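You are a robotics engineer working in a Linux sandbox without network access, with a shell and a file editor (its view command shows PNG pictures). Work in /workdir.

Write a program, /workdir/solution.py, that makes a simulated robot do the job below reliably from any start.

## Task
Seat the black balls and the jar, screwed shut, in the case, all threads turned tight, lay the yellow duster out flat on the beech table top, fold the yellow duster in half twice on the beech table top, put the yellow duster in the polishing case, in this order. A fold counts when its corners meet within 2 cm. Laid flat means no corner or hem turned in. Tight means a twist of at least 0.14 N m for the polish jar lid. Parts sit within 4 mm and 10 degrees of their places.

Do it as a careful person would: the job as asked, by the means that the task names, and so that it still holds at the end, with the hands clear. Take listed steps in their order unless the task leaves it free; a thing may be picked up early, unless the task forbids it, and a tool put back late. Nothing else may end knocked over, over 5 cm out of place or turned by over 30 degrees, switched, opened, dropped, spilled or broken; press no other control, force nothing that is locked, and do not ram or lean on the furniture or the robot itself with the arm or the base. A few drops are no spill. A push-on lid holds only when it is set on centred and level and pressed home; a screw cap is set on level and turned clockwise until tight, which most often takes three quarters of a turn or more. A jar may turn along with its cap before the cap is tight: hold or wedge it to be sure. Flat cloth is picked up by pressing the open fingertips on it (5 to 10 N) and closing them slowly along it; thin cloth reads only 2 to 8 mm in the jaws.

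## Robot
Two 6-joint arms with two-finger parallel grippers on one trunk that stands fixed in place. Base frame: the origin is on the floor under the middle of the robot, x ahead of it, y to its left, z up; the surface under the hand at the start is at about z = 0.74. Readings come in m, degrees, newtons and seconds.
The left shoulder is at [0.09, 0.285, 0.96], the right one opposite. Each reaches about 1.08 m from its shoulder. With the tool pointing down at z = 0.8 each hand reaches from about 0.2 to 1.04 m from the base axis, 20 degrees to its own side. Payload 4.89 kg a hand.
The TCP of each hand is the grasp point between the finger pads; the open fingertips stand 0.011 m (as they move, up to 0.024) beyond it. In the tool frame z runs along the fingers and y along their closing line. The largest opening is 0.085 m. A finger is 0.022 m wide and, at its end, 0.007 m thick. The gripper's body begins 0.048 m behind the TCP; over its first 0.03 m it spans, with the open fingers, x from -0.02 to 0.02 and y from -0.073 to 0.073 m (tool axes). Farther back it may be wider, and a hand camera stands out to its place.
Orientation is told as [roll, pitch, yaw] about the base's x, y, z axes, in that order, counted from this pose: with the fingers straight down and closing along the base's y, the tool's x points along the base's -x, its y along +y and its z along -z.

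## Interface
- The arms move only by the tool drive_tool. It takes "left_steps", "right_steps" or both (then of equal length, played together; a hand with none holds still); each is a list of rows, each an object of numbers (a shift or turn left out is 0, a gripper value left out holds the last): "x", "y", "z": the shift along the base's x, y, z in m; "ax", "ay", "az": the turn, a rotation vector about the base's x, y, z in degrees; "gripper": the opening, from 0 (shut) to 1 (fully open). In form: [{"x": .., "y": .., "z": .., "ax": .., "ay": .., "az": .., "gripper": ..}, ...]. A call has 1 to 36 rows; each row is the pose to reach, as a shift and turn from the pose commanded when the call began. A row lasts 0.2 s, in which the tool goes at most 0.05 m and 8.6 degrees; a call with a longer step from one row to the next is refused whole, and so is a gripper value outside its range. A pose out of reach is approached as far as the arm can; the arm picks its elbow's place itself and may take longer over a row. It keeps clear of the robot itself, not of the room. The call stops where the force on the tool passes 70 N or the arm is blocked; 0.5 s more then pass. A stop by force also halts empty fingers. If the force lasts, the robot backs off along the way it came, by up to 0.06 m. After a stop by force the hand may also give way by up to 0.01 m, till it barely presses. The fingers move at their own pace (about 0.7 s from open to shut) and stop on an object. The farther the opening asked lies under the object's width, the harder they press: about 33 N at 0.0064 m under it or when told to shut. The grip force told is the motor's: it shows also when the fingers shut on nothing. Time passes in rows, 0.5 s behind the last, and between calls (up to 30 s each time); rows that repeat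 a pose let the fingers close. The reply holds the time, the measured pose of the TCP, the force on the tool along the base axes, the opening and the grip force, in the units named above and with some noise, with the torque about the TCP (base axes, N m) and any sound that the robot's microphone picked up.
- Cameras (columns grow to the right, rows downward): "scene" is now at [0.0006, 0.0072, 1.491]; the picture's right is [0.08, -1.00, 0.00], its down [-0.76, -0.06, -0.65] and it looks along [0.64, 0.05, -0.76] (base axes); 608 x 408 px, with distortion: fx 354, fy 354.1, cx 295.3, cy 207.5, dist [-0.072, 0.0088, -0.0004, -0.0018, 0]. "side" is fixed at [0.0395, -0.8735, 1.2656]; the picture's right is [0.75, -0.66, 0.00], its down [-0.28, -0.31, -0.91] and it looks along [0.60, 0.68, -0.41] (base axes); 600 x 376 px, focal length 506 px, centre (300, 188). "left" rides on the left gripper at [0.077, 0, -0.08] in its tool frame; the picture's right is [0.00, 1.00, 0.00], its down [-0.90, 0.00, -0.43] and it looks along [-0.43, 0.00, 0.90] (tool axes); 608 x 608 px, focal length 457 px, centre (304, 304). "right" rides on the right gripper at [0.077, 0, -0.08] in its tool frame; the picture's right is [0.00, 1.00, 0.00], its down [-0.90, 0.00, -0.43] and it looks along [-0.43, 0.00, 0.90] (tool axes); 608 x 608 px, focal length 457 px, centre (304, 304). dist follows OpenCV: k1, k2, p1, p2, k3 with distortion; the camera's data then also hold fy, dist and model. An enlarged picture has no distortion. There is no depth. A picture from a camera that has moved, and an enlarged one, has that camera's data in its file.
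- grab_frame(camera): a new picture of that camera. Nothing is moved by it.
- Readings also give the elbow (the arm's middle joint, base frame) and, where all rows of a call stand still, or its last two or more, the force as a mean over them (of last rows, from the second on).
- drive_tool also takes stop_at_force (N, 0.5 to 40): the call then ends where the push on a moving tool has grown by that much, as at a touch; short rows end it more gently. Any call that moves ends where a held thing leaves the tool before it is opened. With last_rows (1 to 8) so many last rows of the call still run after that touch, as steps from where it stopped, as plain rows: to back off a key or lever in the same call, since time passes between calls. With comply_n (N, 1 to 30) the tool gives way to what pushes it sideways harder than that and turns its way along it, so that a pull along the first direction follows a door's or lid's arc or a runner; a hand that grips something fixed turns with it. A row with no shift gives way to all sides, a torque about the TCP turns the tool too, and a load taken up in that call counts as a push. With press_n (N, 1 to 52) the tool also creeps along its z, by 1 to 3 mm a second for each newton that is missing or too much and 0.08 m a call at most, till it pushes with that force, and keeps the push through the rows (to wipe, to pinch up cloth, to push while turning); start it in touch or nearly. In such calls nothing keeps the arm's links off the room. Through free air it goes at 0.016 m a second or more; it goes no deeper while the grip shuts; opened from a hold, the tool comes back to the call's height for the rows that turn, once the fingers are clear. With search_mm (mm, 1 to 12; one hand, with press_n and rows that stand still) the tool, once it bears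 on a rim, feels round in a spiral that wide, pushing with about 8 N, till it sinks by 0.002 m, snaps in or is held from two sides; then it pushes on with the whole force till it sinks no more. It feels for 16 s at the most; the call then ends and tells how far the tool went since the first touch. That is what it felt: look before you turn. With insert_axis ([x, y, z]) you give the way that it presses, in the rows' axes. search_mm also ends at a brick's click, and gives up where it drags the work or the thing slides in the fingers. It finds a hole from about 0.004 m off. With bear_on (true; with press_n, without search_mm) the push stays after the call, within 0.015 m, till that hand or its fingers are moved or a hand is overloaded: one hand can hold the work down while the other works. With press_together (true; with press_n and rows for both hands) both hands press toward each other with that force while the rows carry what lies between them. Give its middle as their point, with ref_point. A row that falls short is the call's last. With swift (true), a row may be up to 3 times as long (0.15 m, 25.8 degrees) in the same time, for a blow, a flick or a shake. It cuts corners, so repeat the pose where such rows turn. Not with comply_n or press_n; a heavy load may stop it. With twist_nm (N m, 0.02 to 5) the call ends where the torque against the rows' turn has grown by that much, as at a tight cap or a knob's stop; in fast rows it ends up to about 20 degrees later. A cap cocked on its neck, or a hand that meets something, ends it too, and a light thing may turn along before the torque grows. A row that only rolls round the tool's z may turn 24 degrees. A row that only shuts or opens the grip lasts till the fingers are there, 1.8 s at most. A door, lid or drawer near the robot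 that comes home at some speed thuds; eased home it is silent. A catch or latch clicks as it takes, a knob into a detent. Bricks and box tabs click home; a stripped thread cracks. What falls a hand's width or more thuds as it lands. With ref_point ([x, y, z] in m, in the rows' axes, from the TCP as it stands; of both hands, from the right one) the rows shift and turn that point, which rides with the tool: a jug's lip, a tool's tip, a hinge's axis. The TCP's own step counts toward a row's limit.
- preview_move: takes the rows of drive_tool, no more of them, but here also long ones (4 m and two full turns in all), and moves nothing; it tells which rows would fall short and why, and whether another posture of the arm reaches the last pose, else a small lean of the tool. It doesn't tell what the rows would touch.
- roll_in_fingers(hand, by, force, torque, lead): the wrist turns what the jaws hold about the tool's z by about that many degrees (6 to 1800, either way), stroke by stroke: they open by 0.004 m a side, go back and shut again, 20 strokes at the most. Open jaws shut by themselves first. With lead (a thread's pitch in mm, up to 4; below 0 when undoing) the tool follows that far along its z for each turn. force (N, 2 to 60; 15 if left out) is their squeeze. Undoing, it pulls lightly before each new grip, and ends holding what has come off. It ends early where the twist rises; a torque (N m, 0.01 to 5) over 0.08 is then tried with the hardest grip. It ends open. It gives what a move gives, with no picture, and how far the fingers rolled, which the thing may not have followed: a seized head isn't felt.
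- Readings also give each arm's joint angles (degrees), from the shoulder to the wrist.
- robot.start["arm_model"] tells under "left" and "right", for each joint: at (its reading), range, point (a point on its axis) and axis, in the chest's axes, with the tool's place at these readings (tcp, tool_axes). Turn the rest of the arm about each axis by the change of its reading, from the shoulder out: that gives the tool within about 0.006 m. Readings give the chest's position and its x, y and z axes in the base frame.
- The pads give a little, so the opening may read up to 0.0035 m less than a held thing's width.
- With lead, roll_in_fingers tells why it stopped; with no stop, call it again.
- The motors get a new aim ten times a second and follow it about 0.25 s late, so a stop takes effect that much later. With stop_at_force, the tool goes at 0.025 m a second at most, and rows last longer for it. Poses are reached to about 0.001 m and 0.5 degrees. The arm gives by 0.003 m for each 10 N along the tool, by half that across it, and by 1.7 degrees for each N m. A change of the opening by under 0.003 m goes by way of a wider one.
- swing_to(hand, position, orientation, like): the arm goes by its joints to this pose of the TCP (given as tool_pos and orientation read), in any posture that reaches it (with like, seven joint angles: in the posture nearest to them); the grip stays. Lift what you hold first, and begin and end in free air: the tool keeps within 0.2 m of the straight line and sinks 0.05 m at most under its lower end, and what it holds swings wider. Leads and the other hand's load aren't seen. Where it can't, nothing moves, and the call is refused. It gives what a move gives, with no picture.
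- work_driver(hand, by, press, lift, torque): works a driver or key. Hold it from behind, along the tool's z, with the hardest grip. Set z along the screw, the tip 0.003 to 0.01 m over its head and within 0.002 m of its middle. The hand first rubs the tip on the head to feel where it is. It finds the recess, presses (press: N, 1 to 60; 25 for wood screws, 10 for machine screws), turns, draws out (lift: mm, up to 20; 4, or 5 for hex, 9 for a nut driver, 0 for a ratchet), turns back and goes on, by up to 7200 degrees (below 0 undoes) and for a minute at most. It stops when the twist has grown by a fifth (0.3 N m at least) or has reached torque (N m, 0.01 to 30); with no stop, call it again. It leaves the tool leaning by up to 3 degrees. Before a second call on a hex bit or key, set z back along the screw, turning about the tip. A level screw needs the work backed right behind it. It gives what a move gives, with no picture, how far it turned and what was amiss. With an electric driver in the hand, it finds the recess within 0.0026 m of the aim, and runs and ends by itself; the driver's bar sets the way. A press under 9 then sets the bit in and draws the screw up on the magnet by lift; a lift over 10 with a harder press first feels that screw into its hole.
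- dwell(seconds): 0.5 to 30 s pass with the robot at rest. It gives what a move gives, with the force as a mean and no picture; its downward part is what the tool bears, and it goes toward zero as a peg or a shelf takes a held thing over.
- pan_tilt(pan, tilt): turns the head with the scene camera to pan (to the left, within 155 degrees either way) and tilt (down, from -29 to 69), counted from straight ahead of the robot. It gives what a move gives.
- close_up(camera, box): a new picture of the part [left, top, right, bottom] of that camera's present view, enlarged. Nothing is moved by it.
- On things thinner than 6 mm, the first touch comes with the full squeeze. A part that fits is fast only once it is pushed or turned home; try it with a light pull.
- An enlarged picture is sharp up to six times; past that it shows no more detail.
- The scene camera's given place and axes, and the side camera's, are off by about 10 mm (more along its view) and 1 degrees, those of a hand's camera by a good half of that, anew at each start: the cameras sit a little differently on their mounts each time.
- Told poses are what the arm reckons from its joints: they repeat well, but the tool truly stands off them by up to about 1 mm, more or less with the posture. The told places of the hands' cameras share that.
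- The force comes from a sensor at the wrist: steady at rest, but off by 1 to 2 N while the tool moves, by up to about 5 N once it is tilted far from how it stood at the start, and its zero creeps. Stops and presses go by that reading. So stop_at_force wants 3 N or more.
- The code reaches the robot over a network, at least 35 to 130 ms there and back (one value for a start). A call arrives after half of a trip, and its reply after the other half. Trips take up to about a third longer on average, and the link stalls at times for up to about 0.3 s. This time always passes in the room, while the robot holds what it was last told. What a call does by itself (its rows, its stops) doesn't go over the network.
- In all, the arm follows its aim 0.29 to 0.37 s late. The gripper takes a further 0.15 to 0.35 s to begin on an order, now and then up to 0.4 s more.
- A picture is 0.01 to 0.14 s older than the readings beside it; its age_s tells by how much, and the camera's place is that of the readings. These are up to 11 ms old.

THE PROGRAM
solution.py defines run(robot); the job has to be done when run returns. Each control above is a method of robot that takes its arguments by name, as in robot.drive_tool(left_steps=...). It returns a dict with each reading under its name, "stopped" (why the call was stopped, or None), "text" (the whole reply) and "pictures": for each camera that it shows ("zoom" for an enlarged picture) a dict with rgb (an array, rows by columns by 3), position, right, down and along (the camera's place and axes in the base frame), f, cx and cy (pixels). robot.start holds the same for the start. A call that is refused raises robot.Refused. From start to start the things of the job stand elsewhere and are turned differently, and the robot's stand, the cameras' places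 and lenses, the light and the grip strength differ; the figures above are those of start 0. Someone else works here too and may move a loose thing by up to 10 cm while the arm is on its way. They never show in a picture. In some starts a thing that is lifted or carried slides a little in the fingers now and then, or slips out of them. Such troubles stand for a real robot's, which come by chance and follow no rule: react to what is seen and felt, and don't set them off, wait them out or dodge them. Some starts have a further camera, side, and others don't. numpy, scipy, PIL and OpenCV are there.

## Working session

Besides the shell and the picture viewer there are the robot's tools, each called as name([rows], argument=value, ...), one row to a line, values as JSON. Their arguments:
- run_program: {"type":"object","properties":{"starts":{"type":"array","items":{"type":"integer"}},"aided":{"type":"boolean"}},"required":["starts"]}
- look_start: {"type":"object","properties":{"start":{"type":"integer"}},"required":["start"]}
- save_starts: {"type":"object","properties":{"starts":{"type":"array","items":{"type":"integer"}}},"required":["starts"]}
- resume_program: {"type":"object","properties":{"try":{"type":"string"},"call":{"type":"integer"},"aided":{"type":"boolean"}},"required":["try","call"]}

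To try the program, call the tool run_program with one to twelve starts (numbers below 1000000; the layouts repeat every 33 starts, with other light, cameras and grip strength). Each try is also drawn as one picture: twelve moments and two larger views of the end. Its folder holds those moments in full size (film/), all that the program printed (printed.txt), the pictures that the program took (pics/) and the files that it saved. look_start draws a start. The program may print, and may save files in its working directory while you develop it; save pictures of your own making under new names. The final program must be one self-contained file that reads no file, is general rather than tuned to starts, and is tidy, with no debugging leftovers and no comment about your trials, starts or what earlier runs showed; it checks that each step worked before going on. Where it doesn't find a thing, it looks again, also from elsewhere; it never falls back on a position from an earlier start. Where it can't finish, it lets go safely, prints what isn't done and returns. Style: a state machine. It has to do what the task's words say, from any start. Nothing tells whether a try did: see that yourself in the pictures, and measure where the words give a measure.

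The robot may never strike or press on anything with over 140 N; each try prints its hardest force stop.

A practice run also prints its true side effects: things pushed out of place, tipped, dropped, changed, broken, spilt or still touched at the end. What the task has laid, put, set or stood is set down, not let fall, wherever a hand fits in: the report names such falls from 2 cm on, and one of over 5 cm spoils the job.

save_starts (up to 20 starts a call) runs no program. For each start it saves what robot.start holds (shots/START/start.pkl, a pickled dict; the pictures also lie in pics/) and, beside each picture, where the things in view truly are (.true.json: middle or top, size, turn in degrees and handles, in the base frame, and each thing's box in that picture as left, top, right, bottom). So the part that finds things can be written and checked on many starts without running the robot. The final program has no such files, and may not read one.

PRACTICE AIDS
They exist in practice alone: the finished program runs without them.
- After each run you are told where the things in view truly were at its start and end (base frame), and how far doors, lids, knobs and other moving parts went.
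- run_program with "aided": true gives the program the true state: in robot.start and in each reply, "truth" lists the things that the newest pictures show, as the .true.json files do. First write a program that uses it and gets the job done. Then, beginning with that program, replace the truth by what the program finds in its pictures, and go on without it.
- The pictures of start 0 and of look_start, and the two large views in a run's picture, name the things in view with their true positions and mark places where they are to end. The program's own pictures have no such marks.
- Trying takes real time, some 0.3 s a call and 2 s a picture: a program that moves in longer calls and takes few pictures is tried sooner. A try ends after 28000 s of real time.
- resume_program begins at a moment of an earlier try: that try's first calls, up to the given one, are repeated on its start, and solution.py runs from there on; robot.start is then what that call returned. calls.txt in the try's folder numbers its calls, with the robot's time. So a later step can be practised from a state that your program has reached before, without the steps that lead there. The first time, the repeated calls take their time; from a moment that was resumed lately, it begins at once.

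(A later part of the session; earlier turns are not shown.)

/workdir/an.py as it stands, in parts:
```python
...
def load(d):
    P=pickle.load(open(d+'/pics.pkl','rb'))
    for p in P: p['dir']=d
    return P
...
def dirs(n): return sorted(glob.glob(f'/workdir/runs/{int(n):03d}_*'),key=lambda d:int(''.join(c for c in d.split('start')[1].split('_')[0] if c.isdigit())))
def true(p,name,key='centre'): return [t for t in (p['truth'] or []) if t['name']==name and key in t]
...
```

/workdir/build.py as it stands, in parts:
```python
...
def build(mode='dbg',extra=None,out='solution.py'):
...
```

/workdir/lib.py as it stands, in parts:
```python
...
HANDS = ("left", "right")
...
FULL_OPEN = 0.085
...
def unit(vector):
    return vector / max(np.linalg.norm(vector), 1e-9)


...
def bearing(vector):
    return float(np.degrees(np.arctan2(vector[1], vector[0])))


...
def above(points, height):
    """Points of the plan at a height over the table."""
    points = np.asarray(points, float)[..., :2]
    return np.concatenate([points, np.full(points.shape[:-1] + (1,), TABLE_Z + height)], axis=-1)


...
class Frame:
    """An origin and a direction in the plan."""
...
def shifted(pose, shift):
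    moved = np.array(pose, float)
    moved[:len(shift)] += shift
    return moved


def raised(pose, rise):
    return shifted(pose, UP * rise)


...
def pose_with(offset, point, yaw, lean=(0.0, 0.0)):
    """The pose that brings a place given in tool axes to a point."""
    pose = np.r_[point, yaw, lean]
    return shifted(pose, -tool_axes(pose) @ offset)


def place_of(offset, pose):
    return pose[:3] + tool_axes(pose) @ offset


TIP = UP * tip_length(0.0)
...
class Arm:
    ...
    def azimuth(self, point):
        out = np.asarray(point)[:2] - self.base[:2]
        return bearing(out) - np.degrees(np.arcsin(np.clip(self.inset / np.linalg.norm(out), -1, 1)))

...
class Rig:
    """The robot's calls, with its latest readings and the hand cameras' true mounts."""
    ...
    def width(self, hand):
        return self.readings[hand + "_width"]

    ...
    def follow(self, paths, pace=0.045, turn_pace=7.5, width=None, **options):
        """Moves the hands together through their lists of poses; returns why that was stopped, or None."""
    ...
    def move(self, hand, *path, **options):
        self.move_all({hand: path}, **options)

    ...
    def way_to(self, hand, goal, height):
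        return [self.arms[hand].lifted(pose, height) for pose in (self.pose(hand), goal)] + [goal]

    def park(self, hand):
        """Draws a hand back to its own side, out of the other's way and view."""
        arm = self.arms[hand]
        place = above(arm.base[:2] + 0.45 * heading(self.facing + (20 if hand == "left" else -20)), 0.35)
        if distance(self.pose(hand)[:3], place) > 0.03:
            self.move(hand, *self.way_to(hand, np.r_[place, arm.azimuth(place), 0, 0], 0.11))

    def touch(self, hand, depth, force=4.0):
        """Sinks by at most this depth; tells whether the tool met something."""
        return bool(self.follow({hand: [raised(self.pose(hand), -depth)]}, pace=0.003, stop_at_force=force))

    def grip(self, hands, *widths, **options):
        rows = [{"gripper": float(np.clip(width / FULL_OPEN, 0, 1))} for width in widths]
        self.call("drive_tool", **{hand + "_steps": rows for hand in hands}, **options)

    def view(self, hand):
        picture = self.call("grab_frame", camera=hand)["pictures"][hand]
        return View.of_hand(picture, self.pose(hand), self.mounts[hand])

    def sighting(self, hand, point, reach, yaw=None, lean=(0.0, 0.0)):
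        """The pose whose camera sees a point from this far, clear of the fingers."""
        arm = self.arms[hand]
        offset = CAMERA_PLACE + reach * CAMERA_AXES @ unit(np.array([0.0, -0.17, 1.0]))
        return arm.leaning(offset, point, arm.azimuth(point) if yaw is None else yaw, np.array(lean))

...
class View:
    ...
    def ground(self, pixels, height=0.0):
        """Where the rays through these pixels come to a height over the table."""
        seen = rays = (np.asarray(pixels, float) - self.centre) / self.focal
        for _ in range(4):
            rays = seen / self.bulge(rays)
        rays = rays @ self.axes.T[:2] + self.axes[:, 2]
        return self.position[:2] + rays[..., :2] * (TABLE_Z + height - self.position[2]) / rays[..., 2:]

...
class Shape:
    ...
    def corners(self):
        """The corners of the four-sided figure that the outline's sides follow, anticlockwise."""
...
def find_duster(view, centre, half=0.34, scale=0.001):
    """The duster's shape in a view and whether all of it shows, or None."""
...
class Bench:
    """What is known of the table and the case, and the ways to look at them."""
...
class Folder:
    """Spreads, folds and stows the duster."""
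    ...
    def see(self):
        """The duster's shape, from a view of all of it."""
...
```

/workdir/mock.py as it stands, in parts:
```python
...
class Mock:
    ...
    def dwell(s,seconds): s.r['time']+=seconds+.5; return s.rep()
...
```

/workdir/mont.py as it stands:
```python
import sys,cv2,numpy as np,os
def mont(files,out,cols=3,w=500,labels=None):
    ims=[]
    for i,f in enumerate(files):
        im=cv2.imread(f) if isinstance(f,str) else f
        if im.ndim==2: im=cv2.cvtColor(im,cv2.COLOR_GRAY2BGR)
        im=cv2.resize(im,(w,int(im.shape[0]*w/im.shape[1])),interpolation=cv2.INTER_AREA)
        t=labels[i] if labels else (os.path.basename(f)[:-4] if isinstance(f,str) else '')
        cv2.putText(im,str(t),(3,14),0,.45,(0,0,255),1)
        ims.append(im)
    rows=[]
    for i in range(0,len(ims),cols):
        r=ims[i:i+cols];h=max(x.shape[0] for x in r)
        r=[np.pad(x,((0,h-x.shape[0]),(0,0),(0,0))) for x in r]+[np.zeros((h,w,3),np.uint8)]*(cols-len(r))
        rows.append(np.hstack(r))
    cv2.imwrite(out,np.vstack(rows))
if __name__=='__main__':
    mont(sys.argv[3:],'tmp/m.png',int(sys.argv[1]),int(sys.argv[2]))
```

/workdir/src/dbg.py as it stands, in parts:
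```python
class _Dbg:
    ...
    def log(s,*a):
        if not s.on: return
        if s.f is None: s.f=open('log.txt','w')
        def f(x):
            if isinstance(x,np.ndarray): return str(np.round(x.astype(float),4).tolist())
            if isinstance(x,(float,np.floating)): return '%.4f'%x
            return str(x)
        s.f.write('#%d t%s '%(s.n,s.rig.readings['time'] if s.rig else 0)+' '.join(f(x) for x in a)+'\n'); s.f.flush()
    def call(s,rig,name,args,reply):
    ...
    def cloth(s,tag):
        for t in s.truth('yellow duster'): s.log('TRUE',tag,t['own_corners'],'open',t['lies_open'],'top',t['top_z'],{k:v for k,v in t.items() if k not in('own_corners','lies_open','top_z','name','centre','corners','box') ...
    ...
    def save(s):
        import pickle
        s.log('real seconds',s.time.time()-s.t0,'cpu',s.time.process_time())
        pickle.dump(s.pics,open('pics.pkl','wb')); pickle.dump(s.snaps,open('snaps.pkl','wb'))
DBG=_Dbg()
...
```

View /workdir/tmp/m.png

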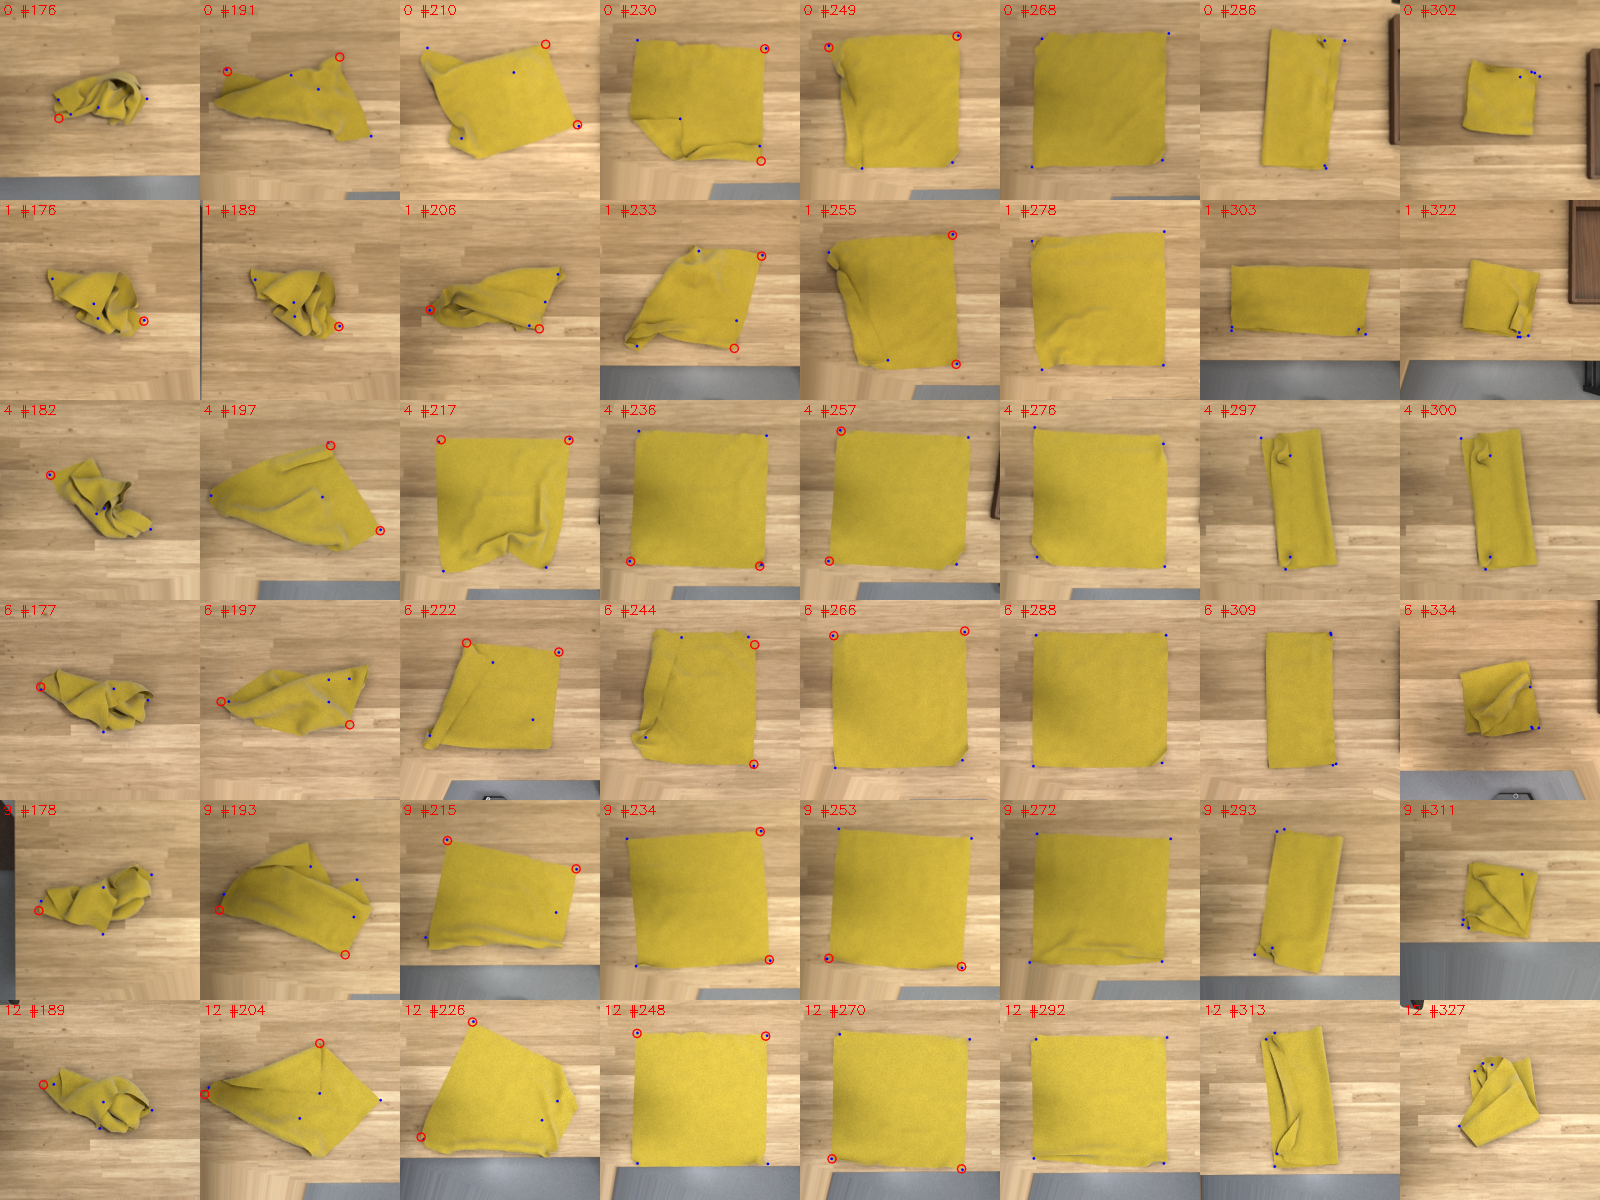

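```bash
cd /workdir; cat >> src/dbg.py <<'E'
def RESTORE(robot,sn):
    robot.start.setdefault('arm_model',sn['model'])
    r=robot.dwell(seconds=0.5)
    for k,v in r.items(): robot.start.setdefault(k,v)
    rig=Rig(robot); DBG.rig=rig; DBG.on=True; b=Bench(rig); f=Folder(b)
    b.table=Frame(*sn['table']); b.half=np.array(sn['half']); b.case=Frame(*sn['case']); rig.facing=b.table.angle
    f.site=sn['site'] and Frame(*sn['site']); f.place=sn['place'] and np.array(sn['place'])
    rig.mounts={h:np.array(m) for h,m in sn['mounts'].items()}; b.calibrated=set(HANDS)
    return rig,b,f
E
cat > res.py <<'E'
import sys,pickle,build
d,n,exp=sys.argv[1:4]
S=pickle.load(open(f'/workdir/runs/{d}/snaps.pkl','rb')); print(list(S))
open('/workdir/tmp/_r.py','w').write('SNAP='+repr(S[int(n)])+'\n'+open(exp).read())
build.build('dbg','/workdir/tmp/_r.py'); build.build('dbg',None,'lib.py')
E
cat > exp/e7.py <<'E'
def run(robot):
    rig,b,f=RESTORE(robot,SNAP); H='left'
    def pic(t): rig.view('right'); DBG.pics[-1]['tag']='side %s w%.1f'%(t,rig.width(H)*1000); DBG.pics[-1]['at']=place_of(TIP,rig.pose(H)); DBG.cloth(t)
    try:
      for a,o,mode in ((0.04,0.0,'back'),(0.03,-0.005,'back'),(0.022,-0.008,'back'),(0.05,0.012,'back'),(0.03,-0.005,'fold')):
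        sh=f.see(); C=sh.corners(); i=np.argmin(C[:,0]+C[:,1]); c=C[i]; along=unit(C[(i+1)%4]-c); inn=unit(C[i-1]-c)
        DBG.log('corner',c,along,inn)
        w=a-o; pt=c+0.018*along+(a+o)/2*inn; yaw=bearing(along)+180; yaw=yaw-360 if yaw>rig.arms[H].azimuth(pt)+180 else yaw
        yaw=bearing(along)
        pose=pose_with(TIP,above(pt,0),yaw)
        rig.move(H,*rig.way_to(H,raised(pose,0.014),0.11),width=w)
        rig.move('right',*rig.way_to('right',rig.sighting('right',above(pt+0.03*inn,0.0),0.26,bearing(along),40*along),0.15),width=0.085)
        rig.touch(H,0.02); pic('touch %g'%a)
        def close(w0,w1,n):
            x,y=inn*(w0-w1)/2
            rig.call('drive_tool',press_n=7,left_steps=[{"x":x*lag,"y":y*lag,"gripper":(w0+(w1-w0)*part)/FULL_OPEN} for lag,part in itertools.pairwise(np.r_[np.linspace(0,1,n),1,1].tolist())])
        close(w,0.015,7); pic('half'); close(0.015,0,5)
        rig.move(H,raised(rig.pose(H),0.02),pace=0.004); pic('lift')
        t=place_of(TIP,rig.pose(H))[:2]
        if mode=='back':
            rig.move(H,pose_with(TIP,above(t-0.02*inn,0.012),yaw,40*inn),pace=0.01); out=-inn
        else:
            rig.move(H,pose_with(TIP,above(t+0.05*inn,0.06),yaw),pose_with(TIP,above(t+0.12*inn,0.014),yaw,-40*inn),pace=0.02); out=inn
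        pic('laid'); rig.grip([H],0.012); pic('open')
        rig.move(H,shifted(rig.pose(H),np.r_[0.05*out,0.0]),pace=0.01); pic('off')
    finally: DBG.save()
E
python3 res.py 009_start9 250 exp/e7.py 2>&1 | tail -3
```

```text
    open('/workdir/tmp/_r.py','w').write('SNAP='+repr(S[int(n)])+'\n'+open(exp).read())
                                                      ~^^^^^^^^
KeyError: 250
```

```bash
cd /workdir; python3 -c "
import pickle;print(list(pickle.load(open('runs/009_start9/snaps.pkl','rb'))))"; python3 res.py 009_start9 249 exp/e7.py 2>&1 | tail -3; sed -n 247,251p runs/009_start9/calls.txt | cut -c1-150
```

```text
[174, 190, 208, 230, 249, 272, 293, 311]
[174, 190, 208, 230, 249, 272, 293, 311]
247 455.7 s grab_frame
248 457.0 s drive_tool
249 459.9 s drive_tool
250 464.4 s drive_tool
251 468.3 s drive_tool
```

resume_program(try="009_start9", call=249, aided=true)

```text
start 9: the program crashed; ended at 479 s after 7 calls; force stops 0; side effects: none; picture: runs/010_start9/film.png
truly, at the start (base frame, m): polish jar middle [0.52, -0.039, 0.763], turned -142.0 degrees; black ball middle [0.553, -0.45, 0.746], turned -70.0 degrees; black ball middle [0.497, -0.233, 0.746], turned 177.0 degrees; polish jar lid middle [0.487, -0.127, 0.746], turned 172.0 degrees; yellow duster middle [0.693, 0.479, 0.753], its own corners [[0.721, 0.483, 0.741], [0.749, 0.377, 0.742], [0.618, 0.484, 0.742], [0.691, 0.62, 0.741]], 24% lying open; beech table top top [0.743, 0.08, 0.74], turned 90.0 degrees; polishing case top [0.679, -0.235, 0.745], turned -90.0 degrees; ball rest middle [0.517, -0.318, 0.744], turned 0.0 degrees; polishing case middle [0.713, -0.235, 0.75], turned -90.0 degrees
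truly, at the end (base frame, m): polish jar middle [0.807, -0.234, 0.767], turned -153.0 degrees; black ball middle [0.807, -0.304, 0.762], turned -59.0 degrees; black ball middle [0.807, -0.165, 0.762], turned -162.0 degrees; polish jar lid middle [0.807, -0.234, 0.788], turned 64.0 degrees; yellow duster middle [0.641, 0.129, 0.741], its own corners [[0.514, 0.286, 0.753], [0.494, -0.004, 0.753], [0.779, -0.029, 0.741], [0.8, 0.263, 0.741]], 99% lying open; beech table top top [0.743, 0.08, 0.74], turned 90.0 degrees; polishing case top [0.681, -0.233, 0.745], turned -91.0 degrees; ball rest middle [0.517, -0.318, 0.744], turned 0.0 degrees; polishing case middle [0.715, -0.234, 0.75], turned -91.0 degrees
truly, parts that move: light switch rocker turns from -7 (shut) to 7 (open) degrees: 7 at the start, 7 to 7 on the way, 7 at the end
Traceback (most recent call last):
  File "solution.py", line 1369, in run
    rig.move('right',*rig.way_to('right',rig.sighting('right',above(pt+0.03*inn,0.0),0.26,bearing(along),40*along),0.15),width=0.085)
    ~~~~~~~~^^^^^^^^^^^^^^^^^^^^^^^^^^^^^^^^^^^^^^^^^^^^^^^^^^^^^^^^^^^^^^^^^^^^^^^^^^^^^^^^^^^^^^^^^^^^^^^^^^^^^^^^^^^^^^^^^^^^^^^^^
  File "solution.py", line 287, in move
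    self.move_all({hand: path}, **options)
    ~~~~~~~~~~~~~^^^^^^^^^^^^^^^^^^^^^^^^^
  File "solution.py", line 284, in move_all
    raise Setback(f"the {hand} hand fell short of its goal")
<run_path>.Setback: the right hand fell short of its goal
```

```bash
cd /workdir; tail -4 runs/010_start9/log.txt | cut -c1-500; python3 - <<'E'
from an import *
for d in dirs(9):
    P=[p for p in load(d) if p['tag'] in('duster','before1')]
    best=max(P,key=lambda p:true(p,'yellow duster')[0]['lies_open']);t=true(best,'yellow duster')[0]
    K=np.array(t['own_corners']);v=view(best);s=find_duster(v,v.ground([304,226]));C=s.corners()
    print(d[-8:],t['lies_open'],np.round(np.linalg.norm(K-np.roll(K,1,0),axis=1),3),K[:,2],t['top_z'],np.round(np.linalg.norm(C-np.roll(C,1,0),axis=1),3),round(s.cover,3))
print(t)
E
```

```text
#4 t470.4 corner [0.4892, -0.0065] [0.997, -0.077] [0.0552, 0.9985]
#5 t474.2   . drive_tool {'left_steps': 11} l [0.5073, 0.0118, 0.778] [-4.7, 0.1, -0.0] w 0.0400 g 0.0000 F [-0.9, -0.1, 1.5] Tz 0.0200 
#6 t478.9   . drive_tool {'right_steps': 17} r [0.4101, 0.0125, 0.9021] [-6.5, 37.2, -2.8] w 0.0851 g 0.1000 F [-0.5, -1.2, 1.1] Tz 0.0900 right hand out of reach, approached as far as the arm can: row 16 (row 16: the arm would meet the other arm; short by 0.04 m and 3.0 degrees)
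#6 t478.9 real seconds 619.3065 cpu 1.2927
9_start0 0.96 [0.285 0.283 0.276 0.274] [0.744 0.741 0.751 0.747] 0.751 [0.286 0.291 0.291 0.293] 0.974
9_start1 0.96 [0.265 0.278 0.289 0.294] [0.741 0.752 0.741 0.748] 0.759 [0.298 0.279 0.284 0.295] 0.967
9_start2 0.51 [0.139 0.291 0.125 0.238] [0.743 0.747 0.742 0.741] 0.766 [0.268 0.118 0.291 0.196] 0.496
9_start3 0.45 [0.211 0.049 0.146 0.156] [0.741 0.741 0.741 0.749] 0.781 [0.174 0.177 0.339 0.188] 0.456
9_start4 0.99 [0.279 0.285 0.283 0.282] [0.741 0.755 0.75  0.751] 0.755 [0.291 0.294 0.294 0.294] 0.997
9_start5 1.0 [0.281 0.269 0.27  0.285] [0.741 0.759 0.741 0.75 ] 0.759 [0.298 0.294 0.293 0.294] 1.001
9_start6 1.0 [0.291 0.28  0.283 0.291] [0.75  0.743 0.741 0.741] 0.75 [0.294 0.295 0.296 0.296] 1.005
9_start7 0.97 [0.263 0.273 0.268 0.243] [0.745 0.741 0.745 0.741] 0.753 [0.288 0.298 0.297 0.28 ] 0.973
9_start9 0.99 [0.287 0.291 0.286 0.293] [0.753 0.753 0.741 0.741] 0.754 [0.296 0.295 0.293 0.289] 0.997
_start12 0.98 [0.287 0.287 0.287 0.275] [0.741 0.741 0.754 0.741] 0.755 [0.296 0.289 0.292 0.29 ] 0.988
_start17 0.89 [0.271 0.271 0.281 0.226] [0.751 0.741 0.741 0.743] 0.764 [0.297 0.258 0.288 0.266] 0.889
_start19 0.5 [0.258 0.028 0.284 0.122] [0.741 0.744 0.743 0.74 ] 0.762 [0.281 0.176 0.289 0.143] 0.514
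{'name': 'yellow duster', 'centre': [0.805, 0.109, 0.745], 'corners': [[0.689, 0.216, 0.743], [0.767, -0.057, 0.744], [0.881, -0.021, 0.756], [0.837, 0.267, 0.743]], 'top_z': 0.762, 'own_corners': [[0.763, -0.029, 0.741], [0.767, -0.057, 0.744], [0.689, 0.216, 0.743], [0.811, 0.225, 0.74]], 'lies_open': 0.5}
```

```bash
cd /workdir; python3 - <<'E'
s=open('exp/e7.py').read()
s=s.replace("0.26,bearing(along),40*along","0.30,bearing(along),42*along").replace("        yaw=bearing(along)\n","        yaw=bearing(along)-180\n")
s=s.replace("def pic(t): rig.view('right');","def pic(t): rig.call('close_up',camera='right',box=[184,106,424,286]);")
open('exp/e7.py','w').write(s)
E
python3 res.py 009_start9 249 exp/e7.py 2>&1 | tail -3
```

```text
[174, 190, 208, 230, 249, 272, 293, 311]
```

resume_program(try="009_start9", call=249, aided=true)

```text
start 9: the program crashed; ended at 502 s after 20 calls; force stops 0; side effects: none; picture: runs/011_start9/film.png
truly, at the start (base frame, m): polish jar middle [0.52, -0.039, 0.763], turned -142.0 degrees; black ball middle [0.553, -0.45, 0.746], turned -70.0 degrees; black ball middle [0.497, -0.233, 0.746], turned 177.0 degrees; polish jar lid middle [0.487, -0.127, 0.746], turned 172.0 degrees; yellow duster middle [0.693, 0.479, 0.753], its own corners [[0.721, 0.483, 0.741], [0.749, 0.377, 0.742], [0.618, 0.484, 0.742], [0.691, 0.62, 0.741]], 24% lying open; beech table top top [0.743, 0.08, 0.74], turned 90.0 degrees; polishing case top [0.679, -0.235, 0.745], turned -90.0 degrees; ball rest middle [0.517, -0.318, 0.744], turned 0.0 degrees; polishing case middle [0.713, -0.235, 0.75], turned -90.0 degrees
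truly, at the end (base frame, m): polish jar middle [0.807, -0.234, 0.767], turned -153.0 degrees; black ball middle [0.807, -0.165, 0.762], turned -162.0 degrees; polish jar lid middle [0.807, -0.234, 0.788], turned 64.0 degrees; yellow duster middle [0.636, 0.124, 0.741], its own corners [[0.502, 0.279, 0.751], [0.485, -0.003, 0.746], [0.776, -0.031, 0.741], [0.792, 0.261, 0.741]], 98% lying open; beech table top top [0.743, 0.08, 0.74], turned 90.0 degrees; polishing case top [0.681, -0.233, 0.745], turned -91.0 degrees; ball rest middle [0.517, -0.318, 0.744], turned 0.0 degrees; polishing case middle [0.715, -0.234, 0.75], turned -91.0 degrees
Traceback (most recent call last):
  File "solution.py", line 1382, in run
    rig.move(H,shifted(rig.pose(H),np.r_[0.05*out,0.0]),pace=0.01); pic('off')
    ~~~~~~~~^^^^^^^^^^^^^^^^^^^^^^^^^^^^^^^^^^^^^^^^^^^^^^^^^^^^^^
  File "solution.py", line 287, in move
    self.move_all({hand: path}, **options)
    ~~~~~~~~~~~~~^^^^^^^^^^^^^^^^^^^^^^^^^
  File "solution.py", line 284, in move_all
    raise Setback(f"the {hand} hand fell short of its goal")
<run_path>.Setback: the left hand fell short of its goal
```

```bash
cd /workdir; grep -v TRUE runs/011_start9/log.txt | tail -16 | cut -c1-330; cat > tmp/side.py <<'E'
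from an import *
import os
P=[p for p in load(os.environ['D']) if p['tag'].startswith('side')]
mont([cv2.imdecode(p['pic']['rgb'],1)[::-1,::-1,::-1].copy() for p in P],'tmp/m.png',int(os.environ.get('C',6)),int(os.environ.get('W',300)),[p['tag'][5:] for p in P])
E
D=runs/011_start9 C=3 W=400 python3 - < tmp/side.py
```

```text
#5 t476.4   . drive_tool {'left_steps': 21} l [0.5212, 0.0301, 0.8877] [-162.7, -0.3, 0.0] w 0.0400 g 0.1000 F [-0.7, 0.4, 0.8] Tz 0.0000 
#6 t478.1   . drive_tool {'left_steps': 5} l [0.5084, 0.0118, 0.7779] [-184.8, -0.1, 0.3] w 0.0400 g 0.1000 F [-1.1, 0.1, 0.9] Tz 0.0000 
#7 t483.2   . drive_tool {'right_steps': 17} r [0.3667, 0.0535, 0.8916] [-4.8, 41.8, -3.5] w 0.0851 g 0.1000 F [-0.5, -1.6, 1.7] Tz 0.1500 
#8 t485.2   . drive_tool {'left_steps': 7, 'stop_at_force': 4.0} l [0.5083, 0.0117, 0.7636] [-184.8, 0.0, 0.3] w 0.0400 g 0.2000 F [-0.6, 0.2, 2.2] Tz 0.0100 stopped in row 7 (left hand): the force on the tool changed by as much as was asked; the commanded pose now lies on the row's line, as far along as the tool got
#9 t485.2   . close_up {'camera': 'right', 'box': [184, 106, 424, 286]} pic 1
#10 t488.0   . drive_tool {'press_n': 7, 'left_steps': 8} l [0.5098, 0.0231, 0.7649] [-184.7, 0.0, 0.0] w 0.0137 g 0.0000 F [-1.1, -2.0, 6.3] Tz 0.0100 
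#11 t488.0   . close_up {'camera': 'right', 'box': [184, 106, 424, 286]} pic 2
#12 t494.8   . drive_tool {'press_n': 7, 'left_steps': 6} l [0.5103, 0.0306, 0.7654] [-184.6, 0.1, -0.2] w 0.0020 g 15.3000 F [-0.9, -1.8, 6.5] Tz 0.0100 
#13 t496.7   . drive_tool {'left_steps': 6} l [0.5096, 0.032, 0.7828] [-184.6, 0.0, 0.0] w 0.0020 g 15.9000 F [-0.8, 0.1, -0.3] Tz 0.0100 
#14 t496.7   . close_up {'camera': 'right', 'box': [184, 106, 424, 286]} pic 3
#15 t498.7   . drive_tool {'left_steps': 6} l [0.5075, -0.0035, 0.7704] [-184.8, 2.5, 39.8] w 0.0020 g 15.6000 F [0.0, 0.5, -1.1] Tz -0.0200 
#16 t498.7   . close_up {'camera': 'right', 'box': [184, 106, 424, 286]} pic 4
#17 t500.1   . drive_tool {'left_steps': 1} l [0.5073, -0.0034, 0.7704] [-184.8, 2.4, 39.9] w 0.0121 g 0.1000 F [0.0, 0.6, -0.8] Tz -0.0100 
#18 t500.1   . close_up {'camera': 'right', 'box': [184, 106, 424, 286]} pic 5
#19 t501.5   . drive_tool {'left_steps': 5} l [0.5059, -0.0282, 0.7696] [-184.4, 2.2, 39.9] w 0.0121 g 0.2000 F [-0.1, 0.2, -1.1] Tz -0.0200 left hand out of reach, approached as far as the arm can: row 3 (row 3: the arm would meet the other arm; short by 0.005 m and 0.0 degrees)
#19 t501.5 real seconds 66.2313 cpu 0.9214
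```

View /workdir/tmp/m.png

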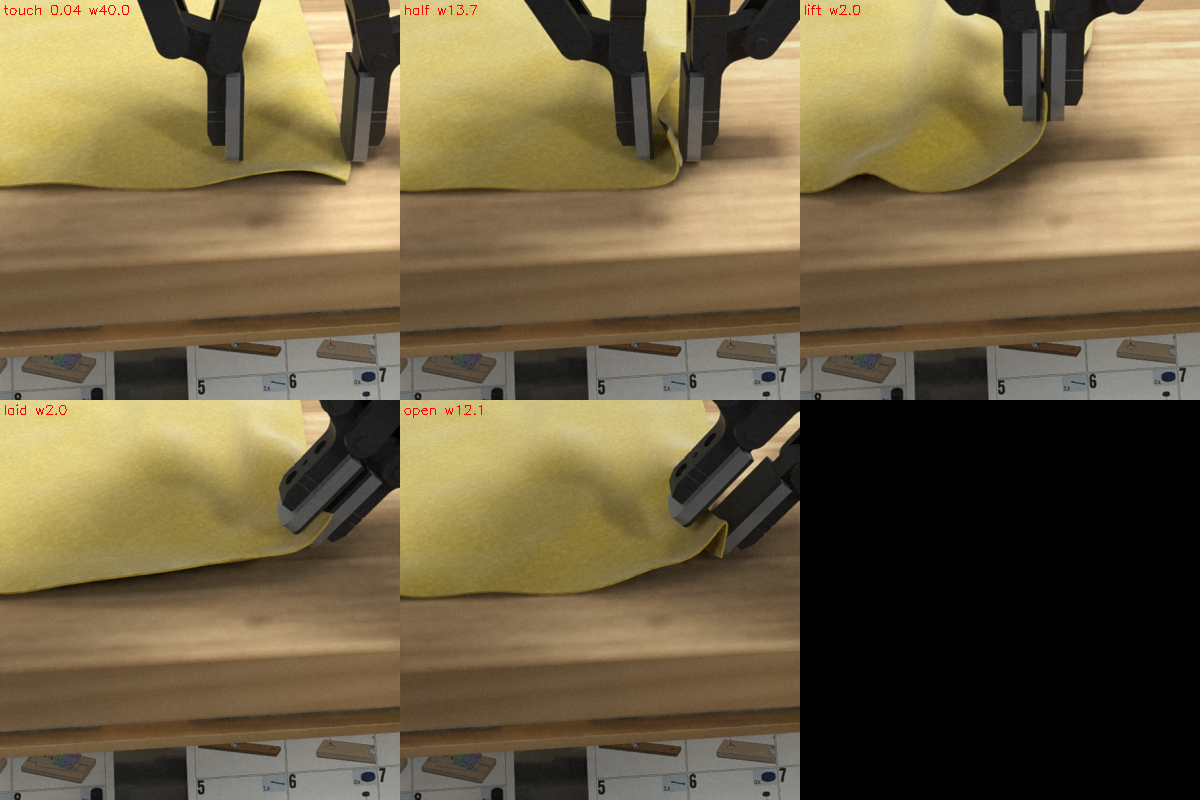

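```bash
cd /workdir; python3 - <<'E'
s=open('exp/e7.py').read()
s=s.replace("i=np.argmin(C[:,0]+C[:,1]); c=C[i]; along=unit(C[(i+1)%4]-c); inn=unit(C[i-1]-c)","i=np.argmin(C[:,0]-C[:,1]); c=C[i]; inn=unit(C[(i+1)%4]-c); along=unit(C[i-1]-c)")
s=s.replace("bearing(along)-180\n","bearing(along)\n").replace("rig.move(H,shifted(rig.pose(H),np.r_[0.05*out,0.0]),pace=0.01)","rig.follow({H:[shifted(rig.pose(H),np.r_[0.04*out,0.0])]},pace=0.01)")
s=s.replace("pt+0.03*inn,0.0","pt+(0.05 if mode=='fold' else 0.0)*inn,0.0").replace("box=[184,106,424,286]","box=[214,166,394,266] if mode=='back' else [154,146,454,266]")
s=s.replace("        sh=f.see();","        rig.follow({H:[raised(rig.pose(H),0.1)]}); sh=f.see();")
open('exp/e7.py','w').write(s)
E
python3 res.py 009_start9 249 exp/e7.py 2>&1 | tail -3
```

```text
[174, 190, 208, 230, 249, 272, 293, 311]
```

resume_program(try="009_start9", call=249, aided=true)

```text
start 9: the program crashed; ended at 483 s after 8 calls; force stops 0; side effects: none; picture: runs/012_start9/film.png
truly, at the start (base frame, m): polish jar middle [0.52, -0.039, 0.763], turned -142.0 degrees; black ball middle [0.553, -0.45, 0.746], turned -70.0 degrees; black ball middle [0.497, -0.233, 0.746], turned 177.0 degrees; polish jar lid middle [0.487, -0.127, 0.746], turned 172.0 degrees; yellow duster middle [0.693, 0.479, 0.753], its own corners [[0.721, 0.483, 0.741], [0.749, 0.377, 0.742], [0.618, 0.484, 0.742], [0.691, 0.62, 0.741]], 24% lying open; beech table top top [0.743, 0.08, 0.74], turned 90.0 degrees; polishing case top [0.679, -0.235, 0.745], turned -90.0 degrees; ball rest middle [0.517, -0.318, 0.744], turned 0.0 degrees; polishing case middle [0.713, -0.235, 0.75], turned -90.0 degrees
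truly, at the end (base frame, m): polish jar middle [0.807, -0.234, 0.767], turned -153.0 degrees; black ball middle [0.807, -0.165, 0.762], turned -162.0 degrees; polish jar lid middle [0.807, -0.234, 0.788], turned 64.0 degrees; yellow duster middle [0.641, 0.129, 0.741], its own corners [[0.514, 0.286, 0.753], [0.494, -0.004, 0.753], [0.779, -0.029, 0.741], [0.8, 0.263, 0.741]], 99% lying open; beech table top top [0.743, 0.08, 0.74], turned 90.0 degrees; polishing case top [0.681, -0.233, 0.745], turned -91.0 degrees
Traceback (most recent call last):
  File "solution.py", line 1369, in run
    rig.move('right',*rig.way_to('right',rig.sighting('right',above(pt+(0.05 if mode=='fold' else 0.0)*inn,0.0),0.30,bearing(along),42*along),0.15),width=0.085)
    ~~~~~~~~^^^^^^^^^^^^^^^^^^^^^^^^^^^^^^^^^^^^^^^^^^^^^^^^^^^^^^^^^^^^^^^^^^^^^^^^^^^^^^^^^^^^^^^^^^^^^^^^^^^^^^^^^^^^^^^^^^^^^^^^^^^^^^^^^^^^^^^^^^^^^^^^^^^^
  File "solution.py", line 287, in move
    self.move_all({hand: path}, **options)
    ~~~~~~~~~~~~~^^^^^^^^^^^^^^^^^^^^^^^^^
  File "solution.py", line 284, in move_all
    raise Setback(f"the {hand} hand fell short of its goal")
<run_path>.Setback: the right hand fell short of its goal
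```

```bash
cd /workdir; D=runs/012_start9 C=6 W=300 python3 - < tmp/side.py
```

```text
Traceback (most recent call last):
  File "<stdin>", line 4, in <module>
  File "/workdir/mont.py", line 16, in mont
    cv2.imwrite(out,np.vstack(rows))
                    ~~~~~~~~~^^^^^^
ValueError: need at least one array to concatenate
```

View /workdir/tmp/m.png

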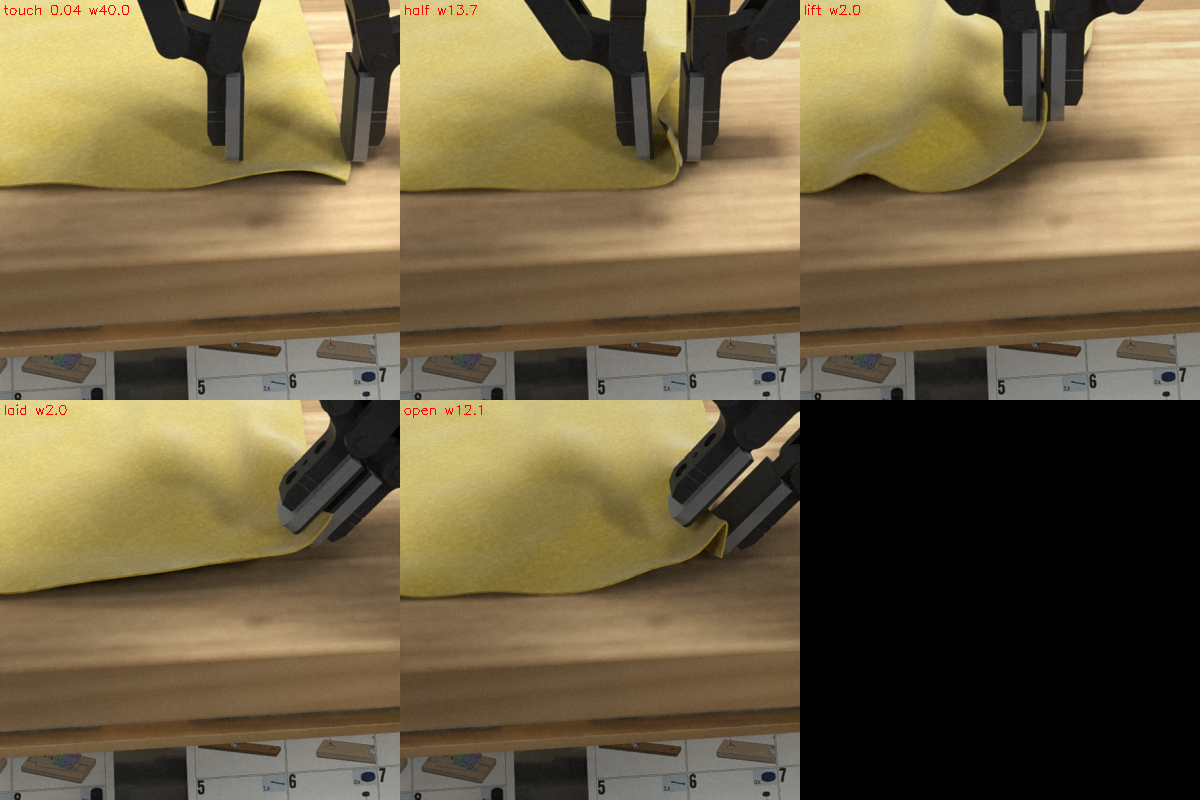

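```bash
cd /workdir; python3 - <<'E'
s=open('exp/e7.py').read()
s=s.replace("i=np.argmin(C[:,0]-C[:,1]); c=C[i]; inn=unit(C[(i+1)%4]-c); along=unit(C[i-1]-c)","i=np.argmin(C[:,0]+C[:,1]); c=C[i]; along=unit(C[(i+1)%4]-c); inn=unit(C[i-1]-c)")
s=s.replace("'right'","'LL'").replace("'left'","'right'").replace("'LL'","'left'").replace("left_steps","right_steps")
s=s.replace("rig.move('left',*rig.way_to(","rig.follow({'left':rig.way_to(").replace("42*along),0.15),width","42*along),0.15)},width")
s=s.replace("        yaw=bearing(along)\n","        yaw=bearing(along)+180\n")
open('exp/e7.py','w').write(s)
E
python3 res.py 009_start9 249 exp/e7.py 2>&1 | tail -3
```

```text
[174, 190, 208, 230, 249, 272, 293, 311]
```

resume_program(try="009_start9", call=249, aided=true)

```text
start 9: the program crashed; ended at 490 s after 15 calls; force stops 0; side effects: polish cloth is still touched; picture: runs/013_start9/film.png
truly, at the start (base frame, m): polish jar middle [0.52, -0.039, 0.763], turned -142.0 degrees; black ball middle [0.553, -0.45, 0.746], turned -70.0 degrees; black ball middle [0.497, -0.233, 0.746], turned 177.0 degrees; polish jar lid middle [0.487, -0.127, 0.746], turned 172.0 degrees; yellow duster middle [0.693, 0.479, 0.753], its own corners [[0.721, 0.483, 0.741], [0.749, 0.377, 0.742], [0.618, 0.484, 0.742], [0.691, 0.62, 0.741]], 24% lying open; beech table top top [0.743, 0.08, 0.74], turned 90.0 degrees; polishing case top [0.679, -0.235, 0.745], turned -90.0 degrees; ball rest middle [0.517, -0.318, 0.744], turned 0.0 degrees; polishing case middle [0.713, -0.235, 0.75], turned -90.0 degrees
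truly, at the end (base frame, m): polish jar middle [0.807, -0.234, 0.767], turned -153.0 degrees; polish jar lid middle [0.807, -0.234, 0.788], turned 64.0 degrees; yellow duster middle [0.637, 0.124, 0.742], its own corners [[0.502, 0.277, 0.751], [0.487, 0.011, 0.741], [0.776, -0.032, 0.741], [0.792, 0.261, 0.741]], 97% lying open; beech table top top [0.743, 0.08, 0.74], turned 90.0 degrees; polishing case top [0.681, -0.233, 0.745], turned -91.0 degrees; ball rest middle [0.517, -0.318, 0.744], turned 0.0 degrees; polishing case middle [0.715, -0.234, 0.75], turned -91.0 degrees
Traceback (most recent call last):
  File "solution.py", line 1375, in run
    rig.move(H,raised(rig.pose(H),0.02),pace=0.004); pic('lift')
    ~~~~~~~~^^^^^^^^^^^^^^^^^^^^^^^^^^^^^^^^^^^^^^^
  File "solution.py", line 287, in move
    self.move_all({hand: path}, **options)
    ~~~~~~~~~~~~~^^^^^^^^^^^^^^^^^^^^^^^^^
  File "solution.py", line 284, in move_all
    raise Setback(f"the {hand} hand fell short of its goal")
<run_path>.Setback: the right hand fell short of its goal
```

```bash
cd /workdir; D=runs/013_start9 C=6 W=300 python3 - < tmp/side.py
```

```text
(no output)
```

```bash
cd /workdir; python3 - <<'E'
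s=open('exp/e7.py').read()
s=s.replace("'right'","'LL'").replace("'left'","'right'").replace("'LL'","'left'").replace("right_steps","left_steps")
s=s.replace("        yaw=bearing(along)+180\n","        yaw=bearing(along)-180\n").replace("rig.follow({H:[raised(rig.pose(H),0.1)]}); ","rig.follow({'right':[shifted(rig.pose('right'),[0,-0.1,0])]}); rig.park('right'); ")
s=s.replace("0.30,bearing(along),42*along","0.335,bearing(along),45*along").replace("rig.move(H,raised(rig.pose(H),0.02),pace=0.004)","rig.follow({H:[raised(rig.pose(H),0.02)]},pace=0.004)")
s=s.replace("0.012),yaw,40*inn","0.012),yaw,25*inn")
open('exp/e7.py','w').write(s)
E
python3 res.py 009_start9 249 exp/e7.py 2>&1 | tail -3
```

```text
[174, 190, 208, 230, 249, 272, 293, 311]
```

resume_program(try="009_start9", call=249, aided=true)

```text
start 9: the program crashed; ended at 661 s after 105 calls; force stops 0; side effects: polish cloth is still touched; picture: runs/014_start9/film.png
truly, at the start (base frame, m): polish jar middle [0.52, -0.039, 0.763], turned -142.0 degrees; black ball middle [0.553, -0.45, 0.746], turned -70.0 degrees; black ball middle [0.497, -0.233, 0.746], turned 177.0 degrees; polish jar lid middle [0.487, -0.127, 0.746], turned 172.0 degrees; yellow duster middle [0.693, 0.479, 0.753], its own corners [[0.721, 0.483, 0.741], [0.749, 0.377, 0.742], [0.618, 0.484, 0.742], [0.691, 0.62, 0.741]], 24% lying open; beech table top top [0.743, 0.08, 0.74], turned 90.0 degrees; polishing case top [0.679, -0.235, 0.745], turned -90.0 degrees; ball rest middle [0.517, -0.318, 0.744], turned 0.0 degrees; polishing case middle [0.713, -0.235, 0.75], turned -90.0 degrees
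truly, at the end (base frame, m): polish jar middle [0.807, -0.234, 0.767], turned -153.0 degrees; black ball middle [0.807, -0.304, 0.762], turned -59.0 degrees; black ball middle [0.807, -0.165, 0.762], turned -162.0 degrees; polish jar lid middle [0.807, -0.234, 0.788], turned 64.0 degrees; yellow duster middle [0.608, 0.115, 0.746], its own corners [[0.471, 0.241, 0.752], [0.507, 0.076, 0.772], [0.706, -0.045, 0.741], [0.762, 0.24, 0.741]], 75% lying open; beech table top top [0.743, 0.08, 0.74], turned 90.0 degrees; polishing case top [0.681, -0.233, 0.745], turned -91.0 degrees; polishing case middle [0.715, -0.234, 0.75], turned -91.0 degrees; ball rest middle [0.517, -0.318, 0.744], turned 0.0 degrees
Traceback (most recent call last):
  File "solution.py", line 1380, in run
    rig.move(H,pose_with(TIP,above(t+0.05*inn,0.06),yaw),pose_with(TIP,above(t+0.12*inn,0.014),yaw,-40*inn),pace=0.02); out=inn
    ~~~~~~~~^^^^^^^^^^^^^^^^^^^^^^^^^^^^^^^^^^^^^^^^^^^^^^^^^^^^^^^^^^^^^^^^^^^^^^^^^^^^^^^^^^^^^^^^^^^^^^^^^^^^^^^^^^
  File "solution.py", line 287, in move
    self.move_all({hand: path}, **options)
    ~~~~~~~~~~~~~^^^^^^^^^^^^^^^^^^^^^^^^^
  File "solution.py", line 284, in move_all
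    raise Setback(f"the {hand} hand fell short of its goal")
<run_path>.Setback: the left hand fell short of its goal
```

```bash
cd /workdir; D=runs/014_start9 C=6 W=300 python3 - < tmp/side.py
```

```text
(no output)
```

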